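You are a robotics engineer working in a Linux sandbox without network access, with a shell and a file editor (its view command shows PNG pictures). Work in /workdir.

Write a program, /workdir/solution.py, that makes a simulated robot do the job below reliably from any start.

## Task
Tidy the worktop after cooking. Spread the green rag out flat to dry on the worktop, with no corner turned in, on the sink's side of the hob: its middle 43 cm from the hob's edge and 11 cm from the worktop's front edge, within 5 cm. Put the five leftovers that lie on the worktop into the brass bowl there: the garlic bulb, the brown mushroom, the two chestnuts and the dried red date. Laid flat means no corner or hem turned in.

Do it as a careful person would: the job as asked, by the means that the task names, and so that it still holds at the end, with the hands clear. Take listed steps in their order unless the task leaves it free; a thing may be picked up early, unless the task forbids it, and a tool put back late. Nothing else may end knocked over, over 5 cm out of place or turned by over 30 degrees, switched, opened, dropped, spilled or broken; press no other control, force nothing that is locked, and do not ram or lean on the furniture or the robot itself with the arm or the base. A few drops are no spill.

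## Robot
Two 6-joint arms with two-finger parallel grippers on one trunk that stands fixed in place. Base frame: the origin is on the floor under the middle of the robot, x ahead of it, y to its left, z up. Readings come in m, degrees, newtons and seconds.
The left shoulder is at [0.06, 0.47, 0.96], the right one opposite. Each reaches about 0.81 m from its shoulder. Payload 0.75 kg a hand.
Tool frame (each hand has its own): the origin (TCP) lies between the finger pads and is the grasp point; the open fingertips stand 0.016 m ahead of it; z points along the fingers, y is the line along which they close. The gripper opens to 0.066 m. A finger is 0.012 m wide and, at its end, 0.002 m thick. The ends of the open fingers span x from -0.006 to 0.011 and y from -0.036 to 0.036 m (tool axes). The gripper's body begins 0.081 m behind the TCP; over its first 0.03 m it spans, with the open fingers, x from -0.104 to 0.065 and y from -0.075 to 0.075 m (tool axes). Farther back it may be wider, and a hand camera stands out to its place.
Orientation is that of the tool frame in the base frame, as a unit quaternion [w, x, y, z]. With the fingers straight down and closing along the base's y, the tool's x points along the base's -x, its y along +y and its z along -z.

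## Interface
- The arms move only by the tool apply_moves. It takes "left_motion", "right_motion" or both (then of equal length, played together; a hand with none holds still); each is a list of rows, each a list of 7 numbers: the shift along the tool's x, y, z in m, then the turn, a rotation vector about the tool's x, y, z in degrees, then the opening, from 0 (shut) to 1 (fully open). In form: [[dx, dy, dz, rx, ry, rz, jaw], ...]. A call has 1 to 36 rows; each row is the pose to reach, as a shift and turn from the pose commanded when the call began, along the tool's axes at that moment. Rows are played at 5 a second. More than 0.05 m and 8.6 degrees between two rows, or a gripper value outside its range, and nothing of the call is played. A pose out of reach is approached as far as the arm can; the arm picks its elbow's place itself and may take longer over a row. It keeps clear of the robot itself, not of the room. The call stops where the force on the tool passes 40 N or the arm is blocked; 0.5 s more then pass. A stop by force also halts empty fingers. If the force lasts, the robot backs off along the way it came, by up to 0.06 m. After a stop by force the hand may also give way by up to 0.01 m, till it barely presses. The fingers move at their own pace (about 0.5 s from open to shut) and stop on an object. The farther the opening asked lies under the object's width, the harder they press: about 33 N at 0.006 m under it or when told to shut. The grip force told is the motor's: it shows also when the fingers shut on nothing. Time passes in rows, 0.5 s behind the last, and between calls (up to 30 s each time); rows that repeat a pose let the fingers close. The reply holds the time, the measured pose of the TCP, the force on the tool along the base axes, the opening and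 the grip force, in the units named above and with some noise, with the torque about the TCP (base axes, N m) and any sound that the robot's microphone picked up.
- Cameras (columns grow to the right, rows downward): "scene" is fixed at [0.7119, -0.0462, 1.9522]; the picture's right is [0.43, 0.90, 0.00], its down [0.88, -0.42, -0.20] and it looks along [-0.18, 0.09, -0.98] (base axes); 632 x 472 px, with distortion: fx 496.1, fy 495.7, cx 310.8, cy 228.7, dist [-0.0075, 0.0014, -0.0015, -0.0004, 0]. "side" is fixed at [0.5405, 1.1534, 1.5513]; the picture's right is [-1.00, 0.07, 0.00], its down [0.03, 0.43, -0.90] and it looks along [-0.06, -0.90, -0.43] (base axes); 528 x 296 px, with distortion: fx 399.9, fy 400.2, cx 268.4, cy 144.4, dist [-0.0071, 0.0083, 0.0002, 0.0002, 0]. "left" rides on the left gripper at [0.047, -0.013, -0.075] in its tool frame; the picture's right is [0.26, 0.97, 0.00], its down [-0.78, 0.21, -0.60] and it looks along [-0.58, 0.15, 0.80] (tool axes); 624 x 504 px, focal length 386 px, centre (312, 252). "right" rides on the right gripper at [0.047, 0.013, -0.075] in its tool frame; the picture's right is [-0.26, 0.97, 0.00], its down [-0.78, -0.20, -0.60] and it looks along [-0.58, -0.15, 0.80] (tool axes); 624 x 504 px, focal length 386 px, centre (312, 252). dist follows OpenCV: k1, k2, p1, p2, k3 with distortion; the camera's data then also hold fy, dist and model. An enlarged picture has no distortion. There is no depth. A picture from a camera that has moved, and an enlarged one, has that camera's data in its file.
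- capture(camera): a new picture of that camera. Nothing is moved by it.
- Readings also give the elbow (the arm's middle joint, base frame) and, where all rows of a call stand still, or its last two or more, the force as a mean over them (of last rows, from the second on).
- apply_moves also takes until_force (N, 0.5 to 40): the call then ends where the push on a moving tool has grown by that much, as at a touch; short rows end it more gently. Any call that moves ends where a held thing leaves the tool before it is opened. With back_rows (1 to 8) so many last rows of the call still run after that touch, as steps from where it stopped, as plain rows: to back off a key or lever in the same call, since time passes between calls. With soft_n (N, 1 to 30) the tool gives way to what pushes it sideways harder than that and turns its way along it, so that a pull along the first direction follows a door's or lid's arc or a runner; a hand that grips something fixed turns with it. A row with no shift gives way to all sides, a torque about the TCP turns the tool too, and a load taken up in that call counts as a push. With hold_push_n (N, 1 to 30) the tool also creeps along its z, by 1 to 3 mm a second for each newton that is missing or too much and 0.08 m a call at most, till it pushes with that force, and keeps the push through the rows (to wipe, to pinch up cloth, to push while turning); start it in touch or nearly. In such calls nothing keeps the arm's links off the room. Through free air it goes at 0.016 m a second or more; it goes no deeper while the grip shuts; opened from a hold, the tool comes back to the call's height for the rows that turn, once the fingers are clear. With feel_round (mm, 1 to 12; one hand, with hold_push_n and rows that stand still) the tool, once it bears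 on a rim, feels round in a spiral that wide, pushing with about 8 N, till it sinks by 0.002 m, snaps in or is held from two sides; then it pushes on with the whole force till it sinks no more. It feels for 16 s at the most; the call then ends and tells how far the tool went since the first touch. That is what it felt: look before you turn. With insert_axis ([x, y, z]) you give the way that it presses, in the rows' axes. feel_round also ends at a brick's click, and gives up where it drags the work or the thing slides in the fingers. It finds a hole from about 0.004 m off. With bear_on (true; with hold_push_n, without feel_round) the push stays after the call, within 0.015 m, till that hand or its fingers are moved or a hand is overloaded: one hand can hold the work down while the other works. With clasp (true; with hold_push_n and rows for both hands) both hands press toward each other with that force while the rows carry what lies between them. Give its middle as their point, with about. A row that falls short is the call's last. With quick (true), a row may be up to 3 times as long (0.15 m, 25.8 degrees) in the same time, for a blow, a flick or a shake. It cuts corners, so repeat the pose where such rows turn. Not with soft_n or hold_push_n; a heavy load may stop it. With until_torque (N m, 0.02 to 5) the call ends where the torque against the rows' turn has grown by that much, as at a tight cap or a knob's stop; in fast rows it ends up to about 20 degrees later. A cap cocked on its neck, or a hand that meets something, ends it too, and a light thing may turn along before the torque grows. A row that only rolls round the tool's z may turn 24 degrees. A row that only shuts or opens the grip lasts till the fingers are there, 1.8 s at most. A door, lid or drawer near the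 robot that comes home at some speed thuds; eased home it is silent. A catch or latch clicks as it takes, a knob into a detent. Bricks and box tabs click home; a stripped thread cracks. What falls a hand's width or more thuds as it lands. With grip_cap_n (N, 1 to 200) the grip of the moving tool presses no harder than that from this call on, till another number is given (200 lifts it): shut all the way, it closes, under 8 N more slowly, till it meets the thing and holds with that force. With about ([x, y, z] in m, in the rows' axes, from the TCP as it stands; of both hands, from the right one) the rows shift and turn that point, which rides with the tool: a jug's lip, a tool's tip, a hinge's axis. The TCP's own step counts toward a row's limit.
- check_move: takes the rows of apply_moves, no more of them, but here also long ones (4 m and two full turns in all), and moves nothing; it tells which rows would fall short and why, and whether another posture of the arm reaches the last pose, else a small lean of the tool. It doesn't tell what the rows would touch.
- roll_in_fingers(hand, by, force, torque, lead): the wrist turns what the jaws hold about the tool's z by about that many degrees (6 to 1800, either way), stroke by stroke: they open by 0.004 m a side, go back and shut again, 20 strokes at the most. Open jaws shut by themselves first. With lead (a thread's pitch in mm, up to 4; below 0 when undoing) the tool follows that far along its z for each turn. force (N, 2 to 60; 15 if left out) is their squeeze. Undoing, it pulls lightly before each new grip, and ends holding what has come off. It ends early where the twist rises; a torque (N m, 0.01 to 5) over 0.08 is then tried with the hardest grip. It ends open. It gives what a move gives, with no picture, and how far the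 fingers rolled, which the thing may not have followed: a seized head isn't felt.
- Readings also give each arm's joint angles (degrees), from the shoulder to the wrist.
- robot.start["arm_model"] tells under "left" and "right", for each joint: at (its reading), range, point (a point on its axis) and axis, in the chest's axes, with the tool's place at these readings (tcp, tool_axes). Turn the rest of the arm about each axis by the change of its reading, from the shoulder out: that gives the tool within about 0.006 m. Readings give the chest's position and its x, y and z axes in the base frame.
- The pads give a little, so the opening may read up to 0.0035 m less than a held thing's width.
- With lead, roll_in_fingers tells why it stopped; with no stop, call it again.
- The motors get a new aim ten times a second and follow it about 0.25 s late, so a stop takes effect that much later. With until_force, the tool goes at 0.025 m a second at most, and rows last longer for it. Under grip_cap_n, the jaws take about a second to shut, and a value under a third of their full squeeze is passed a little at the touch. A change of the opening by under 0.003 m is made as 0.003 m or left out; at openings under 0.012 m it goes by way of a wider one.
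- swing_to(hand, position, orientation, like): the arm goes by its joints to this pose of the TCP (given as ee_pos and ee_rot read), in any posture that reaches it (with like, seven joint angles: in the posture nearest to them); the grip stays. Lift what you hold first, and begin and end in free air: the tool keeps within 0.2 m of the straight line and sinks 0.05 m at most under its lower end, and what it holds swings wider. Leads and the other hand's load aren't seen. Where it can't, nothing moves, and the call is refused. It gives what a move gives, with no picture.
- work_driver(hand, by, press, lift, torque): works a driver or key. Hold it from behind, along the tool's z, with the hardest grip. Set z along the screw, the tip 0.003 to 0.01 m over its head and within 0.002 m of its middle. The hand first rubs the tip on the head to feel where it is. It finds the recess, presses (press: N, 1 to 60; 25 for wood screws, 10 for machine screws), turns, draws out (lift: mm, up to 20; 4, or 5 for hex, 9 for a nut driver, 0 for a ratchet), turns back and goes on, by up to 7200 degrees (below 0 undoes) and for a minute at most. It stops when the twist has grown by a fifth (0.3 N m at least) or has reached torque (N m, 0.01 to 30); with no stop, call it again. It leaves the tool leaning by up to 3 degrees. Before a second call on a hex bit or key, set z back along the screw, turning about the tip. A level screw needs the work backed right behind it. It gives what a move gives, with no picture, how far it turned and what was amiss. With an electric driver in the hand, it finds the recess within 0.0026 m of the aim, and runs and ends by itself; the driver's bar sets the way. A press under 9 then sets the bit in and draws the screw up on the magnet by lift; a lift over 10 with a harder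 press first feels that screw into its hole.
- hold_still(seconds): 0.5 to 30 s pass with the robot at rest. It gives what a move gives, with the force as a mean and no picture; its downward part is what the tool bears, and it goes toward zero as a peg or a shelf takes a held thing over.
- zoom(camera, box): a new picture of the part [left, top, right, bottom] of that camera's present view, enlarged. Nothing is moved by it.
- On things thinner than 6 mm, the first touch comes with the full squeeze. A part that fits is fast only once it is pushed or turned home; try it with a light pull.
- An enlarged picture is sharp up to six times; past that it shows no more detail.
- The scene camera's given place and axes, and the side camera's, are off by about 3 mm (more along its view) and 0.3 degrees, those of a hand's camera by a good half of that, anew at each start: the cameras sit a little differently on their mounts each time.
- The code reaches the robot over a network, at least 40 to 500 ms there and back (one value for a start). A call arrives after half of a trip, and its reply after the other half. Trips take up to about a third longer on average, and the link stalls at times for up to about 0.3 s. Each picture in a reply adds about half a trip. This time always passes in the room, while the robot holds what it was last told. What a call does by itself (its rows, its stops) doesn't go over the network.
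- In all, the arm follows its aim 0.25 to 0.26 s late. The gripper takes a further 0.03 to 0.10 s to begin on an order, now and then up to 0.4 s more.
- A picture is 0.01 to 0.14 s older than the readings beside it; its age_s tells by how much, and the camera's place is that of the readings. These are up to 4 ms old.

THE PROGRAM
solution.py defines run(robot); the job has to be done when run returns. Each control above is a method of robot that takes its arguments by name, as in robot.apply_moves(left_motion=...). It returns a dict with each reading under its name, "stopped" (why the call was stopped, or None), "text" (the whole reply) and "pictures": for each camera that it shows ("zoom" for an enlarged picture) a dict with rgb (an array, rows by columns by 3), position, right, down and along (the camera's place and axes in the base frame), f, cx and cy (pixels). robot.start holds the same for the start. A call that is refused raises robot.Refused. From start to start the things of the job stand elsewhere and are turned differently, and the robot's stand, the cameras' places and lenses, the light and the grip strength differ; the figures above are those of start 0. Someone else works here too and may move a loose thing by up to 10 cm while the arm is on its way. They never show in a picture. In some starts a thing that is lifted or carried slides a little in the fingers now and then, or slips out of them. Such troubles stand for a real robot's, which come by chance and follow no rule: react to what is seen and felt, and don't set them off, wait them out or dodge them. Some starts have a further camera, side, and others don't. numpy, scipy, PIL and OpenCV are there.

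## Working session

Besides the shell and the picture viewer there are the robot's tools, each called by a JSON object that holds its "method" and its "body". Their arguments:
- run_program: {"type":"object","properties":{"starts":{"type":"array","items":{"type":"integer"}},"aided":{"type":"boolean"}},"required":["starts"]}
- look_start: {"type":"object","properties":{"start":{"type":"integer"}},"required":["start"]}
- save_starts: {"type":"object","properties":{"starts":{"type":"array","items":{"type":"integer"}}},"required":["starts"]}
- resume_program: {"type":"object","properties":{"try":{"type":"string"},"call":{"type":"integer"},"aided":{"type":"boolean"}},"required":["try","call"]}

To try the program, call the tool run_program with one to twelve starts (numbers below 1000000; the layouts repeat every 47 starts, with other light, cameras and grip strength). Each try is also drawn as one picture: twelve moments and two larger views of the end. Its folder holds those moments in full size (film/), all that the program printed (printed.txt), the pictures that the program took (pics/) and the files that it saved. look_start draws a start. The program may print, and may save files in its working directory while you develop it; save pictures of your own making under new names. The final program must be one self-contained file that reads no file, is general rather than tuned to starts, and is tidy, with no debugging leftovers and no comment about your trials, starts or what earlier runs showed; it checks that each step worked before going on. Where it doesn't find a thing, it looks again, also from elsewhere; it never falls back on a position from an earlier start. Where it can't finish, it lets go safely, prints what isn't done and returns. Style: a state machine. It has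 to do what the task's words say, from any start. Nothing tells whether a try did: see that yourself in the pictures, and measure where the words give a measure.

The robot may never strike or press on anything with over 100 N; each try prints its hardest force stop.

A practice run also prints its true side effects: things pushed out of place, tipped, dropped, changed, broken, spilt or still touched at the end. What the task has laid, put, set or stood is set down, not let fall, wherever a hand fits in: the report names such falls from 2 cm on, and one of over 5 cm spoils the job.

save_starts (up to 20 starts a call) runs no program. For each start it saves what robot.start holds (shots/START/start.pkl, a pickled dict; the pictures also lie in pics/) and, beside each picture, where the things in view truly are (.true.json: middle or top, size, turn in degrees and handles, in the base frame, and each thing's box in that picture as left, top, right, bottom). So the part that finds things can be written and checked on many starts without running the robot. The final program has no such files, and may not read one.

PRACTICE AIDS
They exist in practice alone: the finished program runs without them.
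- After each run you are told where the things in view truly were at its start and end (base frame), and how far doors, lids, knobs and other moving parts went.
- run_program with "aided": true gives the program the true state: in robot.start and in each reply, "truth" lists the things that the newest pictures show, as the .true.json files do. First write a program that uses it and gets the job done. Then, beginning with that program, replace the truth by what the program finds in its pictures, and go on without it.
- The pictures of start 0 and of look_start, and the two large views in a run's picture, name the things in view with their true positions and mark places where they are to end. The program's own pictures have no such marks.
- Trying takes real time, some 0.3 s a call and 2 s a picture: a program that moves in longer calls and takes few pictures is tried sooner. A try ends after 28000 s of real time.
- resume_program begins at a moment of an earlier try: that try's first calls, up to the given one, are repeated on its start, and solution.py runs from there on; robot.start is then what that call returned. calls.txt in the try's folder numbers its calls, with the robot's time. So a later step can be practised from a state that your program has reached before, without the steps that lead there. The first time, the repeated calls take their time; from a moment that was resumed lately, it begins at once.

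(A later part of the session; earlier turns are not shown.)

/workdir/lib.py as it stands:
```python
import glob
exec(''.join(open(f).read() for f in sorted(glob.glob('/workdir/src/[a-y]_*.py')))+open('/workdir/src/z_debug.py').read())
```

```bash
cd /workdir && ls && cat final.sh mk.sh && wc -l src/*.py && ls runs | tail -20
```

```text
__pycache__
exp
final.sh
final_v1.py
final_v2.py
geo.py
kin.py
lib.py
mk.sh
montage.py
pics
reg.py
runs
shots
show.sh
solution.py
src
src_bak1
src_bak2
start0
t_612.py
t_bowl.py
t_bowl2.py
t_bowlmoved.py
t_bowls.py
t_col.py
t_col2.py
t_edge.py
t_fr.py
t_fr2.py
t_fr3.py
t_fr4.py
t_grip.py
t_h.py
t_locate.py
t_margin.py
t_mos.py
t_moved.py
t_pink.py
t_plan.py
t_reg.py
t_reg2.py
t_rel.py
t_see.py
t_settle.py
t_shape.py
t_slide.py
t_slips.py
t_slips2.py
t_stress.py
t_tips.py
t_v.py
t_w.py
t_wb.py
v
#!/bin/bash
# final build: the library parts without the debugging lines
cd /workdir
cat src/[a-y]_*.py | grep -v '^\s*DEBUG(\|^\s*SHOW(\|# DEBUG$' | python3 -c "
import sys;sys.stdout.write(sys.stdin.read().rstrip()+'\n')" > ${1:-solution.py}
python3 -m py_compile ${1:-solution.py} && ! grep -n 'DEBUG\|SHOW' ${1:-solution.py}
#!/bin/bash
# development build: the library parts, the debugging helpers and one experiment
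cd /workdir; cat $(ls src/[a-y]_*.py) src/z_debug.py "$@" > solution.py; python3 -m py_compile solution.py
  190 src/a_geometry.py
  295 src/b_sight.py
   93 src/c_speckles.py
  240 src/d_arm.py
  346 src/e_plan.py
  280 src/f_job.py
   50 src/z_debug.py
 1494 total
057_start629
057_start632
057_start635
057_start638
057_start641
057_start644
057_start647
058_start632
059_start648
059_start649
059_start650
059_start651
059_start652
059_start653
059_start654
059_start655
059_start656
059_start657
059_start683
059_start687
```

```bash
cd /workdir && cat src/f_job.py
```

```text
# ---------------------------------------------------------------- the job, state by state

def backed_off(pose, distance):
    """The pose drawn back along the way between straight up and the line of the fingers."""
    way = UP - pose[1][:, 2]
    return pose[0] + distance * way / length(way), pose[1]


class Tidying:
    """A state machine: each state does one step, checks it and returns the next state."""

    MOST_STATES, MOST_STOPS, MOST_SLIDES = 170, 12, 6

    def __init__(self, robot):
        self.robot = robot
        self.arms = [Arm(robot, hand) for hand in HANDS]
        self.worktop = self.sheet = self.scene = self.speckles = None
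        self.slide = self.transfer = self.missed = None
        self.delivered, self.slides = Counter(), 0
        self.failures, self.spotted, self.sought = [], [], []

    def run(self):
        state, stops = self.begin, 0
        for _ in range(self.MOST_STATES):
            DEBUG("STATE", state.__name__)
            try:
                state = state()
            except (Halted, NotSeen, self.robot.Refused) as stop:
                print(f"Stopped in {state.__name__}: {stop}")
                state, stops = self.recover, stops + 1
            if state is None or stops > self.MOST_STOPS:
                break
        if state is not None:
            self.break_off()
        undone = "; ".join(self.undone())
        print(f"Not done: {undone}." if undone else "The rag is laid out and the leftovers are in the bowl.")

    # States

    def begin(self):
        for arm in self.arms:
            self.arm = arm
            arm.rest()
        return self.find_worktop

    def find_worktop(self):
        for camera in ("scene", "scene", "side"):
            if camera in self.robot.start["pictures"]:
                try:
                    self.worktop = Worktop(self.capture(camera))
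                except NotSeen as unseen:
                    print(f"With the {camera} camera: {unseen}")
                    continue
                corners = self.worktop.area((-0.04, 0.33), (-0.08, 0.8))
                self.sheet = Sheet(corners.min(axis=0), corners.max(axis=0))
                return self.survey
        return None

    def survey(self):
        pictures = [self.capture("scene")]
        for start in (-0.02, 0.23, 0.48):
            pixels = project(pictures[0], above(self.worktop.area((-0.025, 0.25), (start, start + 0.27)), 0))
            area = np.clip([pixels.min(axis=0), pixels.max(axis=0)], 0, pictures[0]["rgb"].shape[1::-1])
            pictures.append(self.robot.zoom(camera="scene", box=area.astype(int).ravel().tolist())["pictures"]["zoom"])
        self.scene, self.speckles = Scene(self.worktop, self.sheet, pictures), SpeckleMap(self.sheet, pictures)
        self.spotted = [thing for thing in self.spotted if self.scene.adopt(thing)]
        SHOW(self.scene, pictures)
        # What lies on the worktop isn't in the bowl, whatever was let go there.
        self.delivered &= Counter({kind: kind.count for kind in LEFTOVERS}) - self.counted()
        for arm in self.arms:
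            if arm.sighted_at is None:
                arm.look(self.speckles)
        return self.search if set(self.missing()) - set(self.sought) else self.decide

    def search(self):
        """Looks with the hands' cameras for what the scene camera doesn't show."""
        for from_hob in (0.08, 0.22, 0.36, 0.5, 0.64):
            lookout = above(self.worktop.place(-0.06, from_hob), 0.2), tool_axes(bearing(self.worktop.inward), 0)
            arm = min(self.arms, key=lambda arm: arm.distance(lookout[0]))
            if arm is not self.arm:
                self.arm.rest()
            self.arm = arm
            arm.move(lookout, pace=0.04, jaw=FULL_OPENING)
            picture = arm.look(self.speckles)
            for thing in Scene(self.worktop, self.sheet, [picture]).things:
                if thing.kind in self.missing() and in_full_view(thing, picture) and self.scene.adopt(thing):
                    self.spotted.append(thing)
                    DEBUG("spotted", thing.kind.name, thing.centre.round(3), length(np.array(sides(thing.outline))).round(3))
            if not self.missing():
                break
        self.sought = self.missing()
        self.arm.rest()
        return self.survey

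    def decide(self):
        if self.scene.bowl is None:
            return None
        planner = Planner(self.scene, self.arms, self.failures)
        self.slide = self.transfer = None
        if self.scene.rag and self.slides < self.MOST_SLIDES and self.rag_miss() > (0.015 if self.slides < 3 else 0.03):
            self.slide = planner.next_slide()
        if self.slide:
            in_the_way = planner.in_the_way(self.slide.laid)
            if not in_the_way:
                return self.slide_rag
            self.transfer = planner.set_aside(in_the_way[0], planner.swept(self.slide.laid))
        self.transfer = self.transfer or planner.next_transfer()
        return self.pick if self.transfer else None

    def slide_rag(self):
        """Presses two fingertips on the rag and draws it along; the next survey tells where it got to."""
        slide, self.arm = self.slide, self.slide.arm
        DEBUG("PLAN slide", self.arm.hand, slide.start[0].round(3), slide.end[0].round(3), "tilt", np.degrees(np.arccos(-slide.end[1][2, 2])).round())
        # The soft arm presses by aiming under the rag, a little deeper at each further go.
        press = 0.015 + 0.001 * self.slides
        self.slides += 1
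        if self.approach(self.scene.rag, slide.start, Planner.PRESS_OPENING):
            self.arm.move(slide.start, raised(slide.start, -press), pace=0.005, touching=True)
            DEBUG("press miss", ((self.arm.pose[0] - slide.start[0]) * 1000).round(1))
            self.arm.move(raised(slide.end, -press), pace=0.008, touching=True)
            DEBUG("slide miss", ((self.arm.pose[0] - slide.end[0]) * 1000).round(1))
        return self.withdraw

    def pick(self):
        grasp, self.arm = self.transfer.grasp, self.transfer.grasp.arm
        DEBUG("PLAN", grasp.thing.kind.name, self.arm.hand, "bowl" if self.transfer.into_bowl else "worktop", "at", grasp.pose[0].round(3), "yaw", round(grasp.yaw), "tilt", grasp.tilt, "width", round(grasp.width, 3), "open", round(grasp.opening, 3), "cost", round(grasp.cost, 1), round(self.transfer.cost, 1), "release", self.transfer.release[0].round(3), "tilt", np.degrees(np.arccos(-self.transfer.release[1][2, 2])).round())
        self.arm.reach = max(EASY_STRETCH, self.arm.posture(*grasp.pose)[0])
        if not self.approach(grasp.thing, grasp.pose, grasp.opening):
            self.transfer = None
            return self.withdraw
        if self.arm.settle(raised(grasp.pose, -grasp.sink), 0.0025) > 0.007:
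            print(f"The fingers don't get down round the {grasp.thing.kind.name}.")
            return self.recover
        self.arm.grip(0.0, grip_cap_n=grasp.force)
        if not self.arm.holds() or self.arm.opening > grasp.width + 0.009:
            print(f"The fingers haven't closed on the {grasp.thing.kind.name}.")
            self.arm.grip(grasp.opening)
            return self.recover
        grasp.pose, grasp.width = self.arm.pose, self.arm.opening + 0.002
        return self.recover if self.bowl_moved() else self.carry

    def carry(self):
        arm, grasp, release = self.arm, self.transfer.grasp, self.transfer.release
        points = np.vstack([hand_points(grasp.width), grasp.in_tool(grasp.thing.underside())])
        lowest = (release[0] + points @ release[1].T)[:, 2].min() - TOP
        # In the bowl the hand stops for its last look under the rim, from where nothing can fall far.
        goal = raised(release, max(0.012, (BOWL.height - 0.016 - lowest) * self.transfer.into_bowl))
        # The way leads in from the front edge at once, so that nothing is carried over the drop.
        (place,), (axes,) = between(arm.pose, release, [0.3])
        inward = max(0.0, (0.075 if self.transfer.into_bowl else 0.04) - self.worktop.measured(place[:2])[0])
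        via = arm.within_reach(above(place[:2] + inward * self.worktop.inward, 0.02), axes), axes
        relief = Relief(self.scene, without=[grasp.thing])
        arm.move(*relief.route([arm.pose, via, (above(goal[0][:2], 0.02), goal[1])], points, 0.012), goal, pace=0.02)
        return self.place if arm.holds() and length(arm.pose[0] - goal[0]) < 0.025 else self.recover

    def place(self):
        arm, transfer = self.arm, self.transfer
        picture = arm.look(self.speckles)
        if self.bowl_moved():
            return self.recover
        if transfer.into_bowl and not still_there(self.scene.bowl, picture, transfer.grasp.load()):
            print("The bowl isn't where it was.")
            return self.recover
        arm.move(raised(transfer.release, 0.008), pace=0.01)
        if arm.settle(transfer.release, 0.006) > 0.02 or not arm.holds():
            return self.recover
        arm.grip(transfer.grasp.loosened)
        self.delivered[transfer.grasp.thing.kind] += transfer.into_bowl
        self.transfer = None
        return self.withdraw

    def recover(self):
        """After a step that failed: takes a held thing back to where it lay, or frees the hand."""
        transfer, self.transfer = self.transfer, None
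        if transfer:
            self.failures.append(transfer.grasp)
        if transfer and self.arm.holds() and transfer.release is not transfer.grasp.pose:
            self.transfer = Transfer(transfer.grasp, transfer.grasp.pose, False, 0.0)
            return self.carry
        if transfer and self.arm.shut and length(self.arm.pose[0][:2] - self.scene.bowl.centre) < BOWL.outer:
            self.delivered[transfer.grasp.thing.kind] += 1
        self.let_go()
        # The arm may not be where it is thought to be, so the next survey locates it afresh.
        self.arm.sighted_at = None
        return self.withdraw

    def withdraw(self):
        self.park()
        return self.survey if self.worktop else self.begin

    # Steps that states share

    def approach(self, thing, pose, jaw):
        """Takes the hand close to a pose at a thing, unless that thing or the bowl has been moved."""
        if thing in self.spotted:
            self.spotted.remove(thing)
        lookout = backed_off(pose, 0.07)
        route = Relief(self.scene).route([self.arm.pose, lookout], hand_points(jaw), 0.02)
        self.arm.move(*route, lookout, pace=0.04, jaw=jaw)
        picture, missed, self.missed = self.arm.look(self.speckles), self.missed, None
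        # A thing that was missed here, and then seen here again from above, hasn't gone.
        if not (missed and thing.lies_like(missed)) and not still_there(thing, picture):
            print(f"The {thing.kind.name} isn't where it was.")
            self.missed = thing
            return False
        if self.bowl_moved():
            return False
        self.arm.move(backed_off(pose, 0.03), backed_off(pose, 0.012), pace=0.012)
        return True

    def bowl_moved(self):
        """Whether the scene camera, looking past the arm, shows the bowl at another place; notes that place."""
        bowl = Scene(self.worktop, self.sheet, [self.capture("scene")]).bowl
        DEBUG("bowl off", bowl and (1000 * length(bowl.centre - self.scene.bowl.centre)).round(1))
        if bowl is None or length(bowl.centre - self.scene.bowl.centre) < 0.018:
            return False
        print("The bowl has been moved.")
        self.scene.bowl = bowl
        return True

    def capture(self, camera):
        return self.robot.capture(camera=camera)["pictures"][camera]

    def let_go(self):
        """Opens the hand, after lowering what it holds until that rests on something."""
        arm = self.arm
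        place, axes = arm.pose
        if arm.holds() and self.worktop:
            inward = max(0.0, 0.03 - self.worktop.measured(place[:2])[0])
            for height in np.arange(place[2] - TOP, 0.012, -0.006):
                goal = above(place[:2] + inward * self.worktop.inward, height)
                arm.move((goal, axes), pace=0.01, touching=True)
                if arm.pose[0][2] - goal[2] > 0.007:
                    break
        if arm.shut:
            arm.grip(min(arm.opening + 0.012, FULL_OPENING))

    def park(self):
        arm = self.arm
        place, axes = backed_off(arm.pose, 0.03)
        clear = arm.within_reach(above(place[:2], max(0.09, place[2] - TOP + 0.01)), axes), axes
        arm.move(raised(arm.pose, 0.008), (place, axes), clear, pace=0.015)
        arm.rest()

    def break_off(self):
        for step in (self.let_go, self.park):
            try:
                step()
            except (Halted, self.robot.Refused) as stop:
                print(f"Stopped in {step.__name__}: {stop}")

    # What is known

    def counted(self):
        return Counter(thing.kind for thing in self.scene.things)

    def missing(self):
        known = self.counted() + self.delivered
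        return [kind for kind in (RAG, BOWL, *LEFTOVERS) if known[kind] < kind.count]

    def rag_miss(self):
        return length(self.scene.rag.centre - self.worktop.place(RAG_FROM_FRONT, RAG_FROM_HOB))

    def undone(self):
        if self.scene is None:
            return ["nothing is tidied"]
        undone = [f"a {kind.name} can't be found" for kind in self.missing()]
        undone += [f"a {thing.kind.name} still lies on the worktop" for thing in self.scene.loose]
        if self.scene.rag and self.rag_miss() > 0.045:
            undone.append(f"the rag lies {100 * self.rag_miss():.0f} cm from its place")
        if self.scene.rag and not lies_flat(self.scene.rag):
            undone.append("the rag doesn't lie flat")
        return undone


def run(robot):
    Tidying(robot).run()
```

```bash
cd /workdir && python3 t_edge.py 058 059 2>&1 | tail -20 | cut -c1-200; ./final.sh; awk 'length>120{print FILENAME": "FNR": "length}' solution.py; wc -l solution.py; cp solution.py final_v3.py
```

```text
83
date 13 [-4.2 -3.9 -1.6 -0.6 -0.6]
chestnut 28 [-2.6 -2.1 -1.1  3.2  6.3]
mushroom 29 [-6.1 -5.7 -4.1 -2.6 -2.5]
garlic 13 [-9.5 -9.1 -3.5 -0.1  0.3]
overhanging
059_start655 chestnut right 46 40 6 1 3.0 6.3 0.0343
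1424 solution.py
```

```bash
cd /workdir && sed -n 1,330p solution.py
```

```text
"""Tidies the worktop: lays the rag out at its place, then puts the leftovers into the bowl."""
from collections import Counter
from dataclasses import dataclass, replace

import cv2
import numpy as np
from scipy.optimize import least_squares
from scipy.spatial.transform import Rotation

HANDS = ("left", "right")
UP = np.array([0.0, 0.0, 1.0])
TOP = 0.88                  # height of the worktop


# ---------------------------------------------------------------- geometry

def rotation(vector):
    return Rotation.from_rotvec(vector).as_matrix()


def rotation_vector(matrix):
    return Rotation.from_matrix(matrix).as_rotvec()


def heading(degrees):
    return np.stack([np.cos(np.radians(degrees)), np.sin(np.radians(degrees))], axis=-1)


def bearing(way):
    return np.degrees(np.arctan2(way[..., 1], way[..., 0]))


def length(vectors):
    return np.linalg.norm(vectors, axis=-1)


def combinations(*choices):
    return [grid.ravel() for grid in np.meshgrid(*choices, indexing="ij")]


def tool_axes(yaw, tilt):
    """Fingers closing level, their tips leaning by tilt from straight down toward yaw."""
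    yaw, tilt = np.radians(np.broadcast_arrays(yaw, tilt))
    y = np.stack([-np.sin(yaw), np.cos(yaw), 0 * yaw], axis=-1)
    z = np.stack([np.sin(tilt) * np.cos(yaw), np.sin(tilt) * np.sin(yaw), -np.cos(tilt)], axis=-1)
    return np.stack([np.cross(y, z), y, z], axis=-1)


def between(start, goal, parts):
    """Places and axes at these parts of the way from one pose to another."""
    turn = rotation_vector(goal[1] @ start[1].T)
    return start[0] + np.outer(parts, goal[0] - start[0]), rotation(np.outer(parts, turn)) @ start[1]


def raised(pose, height):
    return pose[0] + height * UP, pose[1]


def above(xy, height):
    """The points that lie this high over places of the worktop."""
    return np.concatenate([xy, np.broadcast_to(TOP + np.asarray(height), np.shape(xy)[:-1])[..., None]], axis=-1)


def circle(centre, radius, count=36):
    return centre + radius * heading(np.arange(count) * 360 / count)


def hull(points):
    return cv2.convexHull(np.asarray(points, np.float32))[:, 0].astype(float)


def centroid(outline):
    moments = cv2.moments(np.float32(1000 * outline))
    return np.array([moments["m10"], moments["m01"]]) / moments["m00"] / 1000


def box(outline):
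    """The corners of the smallest rectangle round an outline."""
    return cv2.boxPoints(cv2.minAreaRect(np.float32(1000 * outline))) / 1000.0


def sides(outline):
    """The short and the long side of that rectangle, as vectors."""
    return sorted(np.diff(box(outline)[:3], axis=0), key=length)


def traced(outline, count):
    """Evenly spaced points round an outline."""
    loop = np.vstack([outline, outline[:1]])
    way = np.r_[0, np.cumsum(np.linalg.norm(np.diff(loop, axis=0), axis=1))]
    return np.stack([np.interp(np.arange(count) * way[-1] / count, way, part) for part in loop.T], axis=1)


def camera_axes(picture):
    return np.stack([picture["right"], picture["down"], picture["along"]], axis=1)


def moved_camera(picture, position, axes):
    return dict(picture, position=position, right=axes[:, 0], down=axes[:, 1], along=axes[:, 2])


def project(picture, points):
    """The pixels at which a picture shows points of the base frame."""
    local = (np.asarray(points, float) - picture["position"]) @ camera_axes(picture)
    depth = np.maximum(local[..., 2], 1e-3)
    x, y = local[..., 0] / depth, local[..., 1] / depth
    if picture.get("dist") is not None:
        k1, k2, p1, p2, k3 = picture["dist"]
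        r = x * x + y * y
        gain = 1 + r * (k1 + r * (k2 + r * k3))
        x, y = (x * gain + 2 * p1 * x * y + p2 * (r + 2 * x * x),
                y * gain + 2 * p2 * x * y + p1 * (r + 2 * y * y))
    return np.stack([picture["cx"] + picture["f"] * x,
                     picture["cy"] + picture.get("fy", picture["f"]) * y], axis=-1)


class Sheet:
    """A level grid over the worktop; rows run along x, columns along y."""

    def __init__(self, low, high, cell=0.001):
        self.low, self.cell = np.array(low, float), cell
        counts = np.round((np.array(high) - self.low) / cell).astype(int)
        self.xy = self.place(np.moveaxis(np.indices(counts), 0, -1))
        self.points = np.dstack([self.xy, np.full(counts, TOP)])

    def place(self, index):
        return self.low + self.cell * np.asarray(index, float)

    def index(self, xy):
        return np.round((np.asarray(xy) - self.low) / self.cell).astype(int)

    def read(self, grid, xy):
        """The values of a grid at these places; its rim stands for what lies beyond."""
        index = self.index(xy)
        return grid[index[..., 0].clip(0, grid.shape[0] - 1), index[..., 1].clip(0, grid.shape[1] - 1)]

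    def filled(self, outline):
        mask = np.zeros(self.xy.shape[:2], np.uint8)
        return cv2.fillConvexPoly(mask, self.index(outline)[:, ::-1].astype(np.int32), 1) > 0

    def distances(self, xy):
        return np.hypot(self.xy[..., 0] - xy[0], self.xy[..., 1] - xy[1])

    def view(self, picture, image):
        """An image of the picture's seen from straight above, where it is valid, and the pixels used."""
        pixels = project(picture, self.points).astype(np.float32)
        seen = np.all((pixels > 1) & (pixels < np.array(image.shape[1::-1]) - 2), axis=-1)
        return cv2.remap(image, pixels, None, cv2.INTER_LINEAR), seen, pixels


def disc(radius):
    return cv2.getStructuringElement(cv2.MORPH_ELLIPSE, (2 * radius + 1, 2 * radius + 1))


def opened(mask, radius):
    return cv2.morphologyEx(mask.astype(np.uint8), cv2.MORPH_OPEN, disc(radius)) > 0


def closed(mask, radius):
    return cv2.morphologyEx(mask.astype(np.uint8), cv2.MORPH_CLOSE, disc(radius)) > 0


def grown(mask, radius):
    return cv2.dilate(mask.astype(np.uint8), disc(radius)) > 0


def depths(mask):
    """How many cells deep each cell lies in a mask."""
    return cv2.distanceTransform(mask.astype(np.uint8), cv2.DIST_L2, cv2.DIST_MASK_PRECISE)


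def largest(mask):
    count, labels, stats, _ = cv2.connectedComponentsWithStats(mask.astype(np.uint8))
    return labels == 1 + np.argmax(stats[1:, cv2.CC_STAT_AREA]) if count > 1 else mask


def best_match(mask, pattern):
    """The cell at which a pattern of weights gathers most of a mask, and how much."""
    score = cv2.filter2D(mask.astype(np.float32), -1, pattern.astype(np.float32), borderType=cv2.BORDER_CONSTANT)
    plateau = largest(score > score.max() - 0.03)
    return np.argwhere(plateau).mean(axis=0), score.max()


def blurred(image, sigma):
    return cv2.GaussianBlur(np.asarray(image, np.float32), (0, 0), sigma)


def gray(picture):
    return cv2.cvtColor(picture["rgb"], cv2.COLOR_RGB2GRAY)


# ---------------------------------------------------------------- what lies where

@dataclass(frozen=True)
class Kind:
    """What a sort of thing is like; radii and heights in metres."""
    name: str
    colour: str
    inner: float            # radius of a disc that fits into its outline
    outer: float            # radius of one that holds it
    waist: float            # height at which it is widest
    height: float
    count: int = 1


RAG = Kind("rag", "green", 0.05, 0.09, 0.002, 0.004)
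BOWL = Kind("bowl", "brass", 0.062, 0.062, 0.056, 0.056)
DATE = Kind("date", "red", 0.009, 0.018, 0.008, 0.017)
MUSHROOM = Kind("mushroom", "brown", 0.022, 0.028, 0.012, 0.015)
CHESTNUT = Kind("chestnut", "maroon", 0.013, 0.021, 0.009, 0.019, count=2)
GARLIC = Kind("garlic", "pink", 0.020, 0.030, 0.017, 0.040)
LEFTOVERS = (DATE, MUSHROOM, CHESTNUT, GARLIC)

RAG_FROM_HOB, RAG_FROM_FRONT = 0.43, 0.11
RAG_SIZE = (0.1, 0.147)
HOB_RIM, HOB_HEIGHT = 0.015, 0.018                      # of the frame round the hob's glass
STEM_RADIUS, STEM_TOP = 0.006, 0.034                    # of the mushroom, lying on its cap
BOWL_INSIDE = ([0.026, 0.038, 0.048, 0.054, 0.059], [0.006, 0.012, 0.024, 0.037, 0.056])   # radii, heights
HEAP_TOP = 0.024                                        # of small things in the bowl


@dataclass(eq=False)
class Thing:
    kind: Kind
    outline: np.ndarray
    base: float = 0.0       # height of what it rests on
    stem: np.ndarray = None

    @property
    def centre(self):
        return centroid(self.outline)

    def lies_like(self, other):
        return self.kind is other.kind and length(self.centre - other.centre) < 0.008

    def moved(self, centre, turn=0.0):
        def carried(points):
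            return centre + (points - self.centre) @ heading([turn, turn + 90])

        return Thing(self.kind, carried(self.outline), stem=None if self.stem is None else carried(self.stem))

    def ring(self, beyond):
        """Points round its waist, this far beyond its outline."""
        rays = traced(self.outline, 60) - self.centre
        return above(self.centre + rays * (1 + beyond / length(rays))[:, None], self.base + self.kind.waist)

    def underside(self):
        """Points on its lower half, taken as rounded."""
        rings = [(1.0, 1.0, 16), (0.9, 0.55, 16), (0.7, 0.25, 12), (0.35, 0.03, 6)]
        return np.vstack([above(self.centre + share * (traced(self.outline, count) - self.centre),
                                self.base + rise * self.kind.waist) for share, rise, count in rings])


class NotSeen(Exception):
    """Something that the job needs isn't in the pictures."""


def balanced(picture):
    """A picture's colours as shares of the worktop's white, with burnt-out channels made up."""
    smooth = blurred(picture["rgb"], 0.8)
    limit = 0.98 * np.percentile(smooth[::2, ::2], 99.9, axis=(0, 1))
    view, seen, _ = Sheet((0.52, -0.4), (0.8, 0.4), 0.002).view(picture, smooth)
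    greenish = view @ [-0.59, 1, -0.59] > 0
    pale = view[seen & (view.min(axis=-1) > 0.68 * view.max(axis=-1)) & np.all(view < limit, axis=-1) & ~greenish]
    if len(pale) < 50:
        raise NotSeen("the worktop isn't in view")
    # The grey fingers may cover most of it, so only the brighter part counts.
    least = max(np.median(pale[:, 1]), 0.6 * np.percentile(pale[:, 1], 99))
    white = np.median(pale[pale[:, 1] >= least], axis=0)
    shares = smooth / white
    return np.where(smooth > limit, shares.max(axis=-1, keepdims=True), shares)


def mosaic(sheet, pictures):
    """Balanced pictures from one place, seen from straight above; the sharpest prevails."""
    total, weights = 0.0, 1e-9
    for picture in pictures:
        view, seen, _ = sheet.view(picture, balanced(picture))
        weight = np.float32(picture["f"] / 500) ** 6 * seen[..., None]
        total, weights = total + weight * view, weights + weight
    return np.float32(total / weights)


def colour_masks(image, scale=1):
    """Where a balanced image, with about scale pixels to a millimetre, shows each colour of the job."""
    hue, saturation, value = cv2.split(cv2.cvtColor(image, cv2.COLOR_RGB2HSV))
    hue = (hue + 60) % 360 - 60
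    pale = (saturation < 0.14) & (value > 0.35)
    # This mix of channels is blind to the speckles and to shadows, which are brownish.
    pinkness = blurred(image @ [1.0, -1.6, 0.6] / np.maximum(value, 0.2), 1)
    coded = np.uint8(128 + np.clip(1000 * pinkness * pale, -100, 100))[::scale, ::scale]
    around = cv2.resize(cv2.medianBlur(coded, 121), pale.shape[::-1]) / 1000 - 0.128

    def tint(first, last, least, most=1.0):
        return (first <= hue) & (hue < last) & (least <= saturation) & (saturation <= most) & (value > 0.12)

    return {"green": tint(115, 195, 0.1, 0.45) & (value > 0.45),
            "brass": tint(28, 56, 0.48),
            "red": tint(-20, 5, 0.28),
            "maroon": tint(5, 21, 0.22),
            "brown": tint(21, 32, 0.22, 0.5),
            "warm": tint(-20, 45, 0.2),
            "redder than brass": (hue < 34) & (saturation > 0.2),
            "pink": pale & (pinkness - around > 0.022) & (-40 < hue) & (hue < 50),
            "pale": pale,
            "plain": pale & (value > 0.6),
            "cream": (saturation < 0.25) & (value > 0.75),
            "dark": (0 < value) & (value < 0.35)}


class Worktop:
    """The corner between the worktop's front edge and the hob's edge, with the ways from it."""

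    def __init__(self, picture):
        sheet = Sheet((0.33, -0.7), (0.85, 0.7), 0.002)
        image = mosaic(sheet, [picture])
        self.find_front(sheet, image)
        self.find_hob(sheet, colour_masks(image))

    def find_front(self, sheet, image):
        """The straight line along which the floor gives way to something white."""
        whiteness = np.minimum(image.min(axis=-1), 1)
        rise = np.clip(np.roll(whiteness, -1, axis=0) - np.roll(whiteness, 1, axis=0), -0.5, 0.5)
        rise *= ~grown(whiteness == 0, 3)
        offsets, lengths, turns = np.arange(0.37, 0.65, 0.001), np.arange(-0.45, 0.45, 0.004), np.arange(-15, 15, 0.1)
        middles = np.c_[offsets, 0 * offsets][:, None]
        scores = np.array([sheet.read(rise, middles + np.outer(lengths, heading(90 + turn))).mean(axis=1)
                           for turn in turns])
        turn, offset = np.unravel_index(np.argmax(blurred(scores, 1)), scores.shape)
        if scores.max() < 0.06:
```

{"method": "run_program", "body": {"starts": [701]}}

```text
start 701: the program ran to its end; ended at 186 s after 116 calls; force stops 0; side effects: chestnut was let fall 2 cm into its place; picture: runs/060_start701/film.png
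truly, at the start (base frame, m): green rag middle [0.56, 0.299, 0.881], its own corners [[0.495, 0.359, 0.881], [0.528, 0.216, 0.881], [0.625, 0.24, 0.881], [0.591, 0.381, 0.881]], 100% lying open; worktop top [0.64, -0.1, 0.88], turned -90.0 degrees; dried jujube middle [0.485, -0.275, 0.888], turned -90.0 degrees; brass bowl middle [0.515, -0.114, 0.908], turned -90.0 degrees; garlic bulb middle [0.556, -0.227, 0.898], turned 45.0 degrees; shiitake mushroom middle [0.626, -0.048, 0.897], turned -84.0 degrees; chestnut middle [0.485, 0.075, 0.89], turned -90.0 degrees; chestnut middle [0.485, 0.13, 0.89], turned -90.0 degrees
truly, at the end (base frame, m): green rag middle [0.586, 0.092, 0.881], its own corners [[0.535, 0.165, 0.881], [0.538, 0.017, 0.881], [0.637, 0.02, 0.881], [0.633, 0.166, 0.881]], 100% lying open; worktop top [0.64, -0.1, 0.88], turned -90.0 degrees; dried jujube middle [0.497, -0.099, 0.892], turned -38.0 degrees; brass bowl middle [0.512, -0.114, 0.908], turned -89.0 degrees; garlic bulb middle [0.535, -0.113, 0.915], turned 73.0 degrees; shiitake mushroom middle [0.489, -0.116, 0.917], turned -93.0 degrees; chestnut middle [0.522, -0.108, 0.894], turned -125.0 degrees; chestnut middle [0.509, -0.135, 0.892], turned 155.0 degrees
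truly, parts that move: tap lever turns from 0 (shut) to 55 (open) degrees: 0 at the start, 0 to 0 on the way, 0 at the end; top kitchen drawer slides from 0 (shut) to 400 (open) mm: 0 at the start, 0 to 0 on the way, 0 at the end
The rag is laid out and the leftovers are in the bowl.
```

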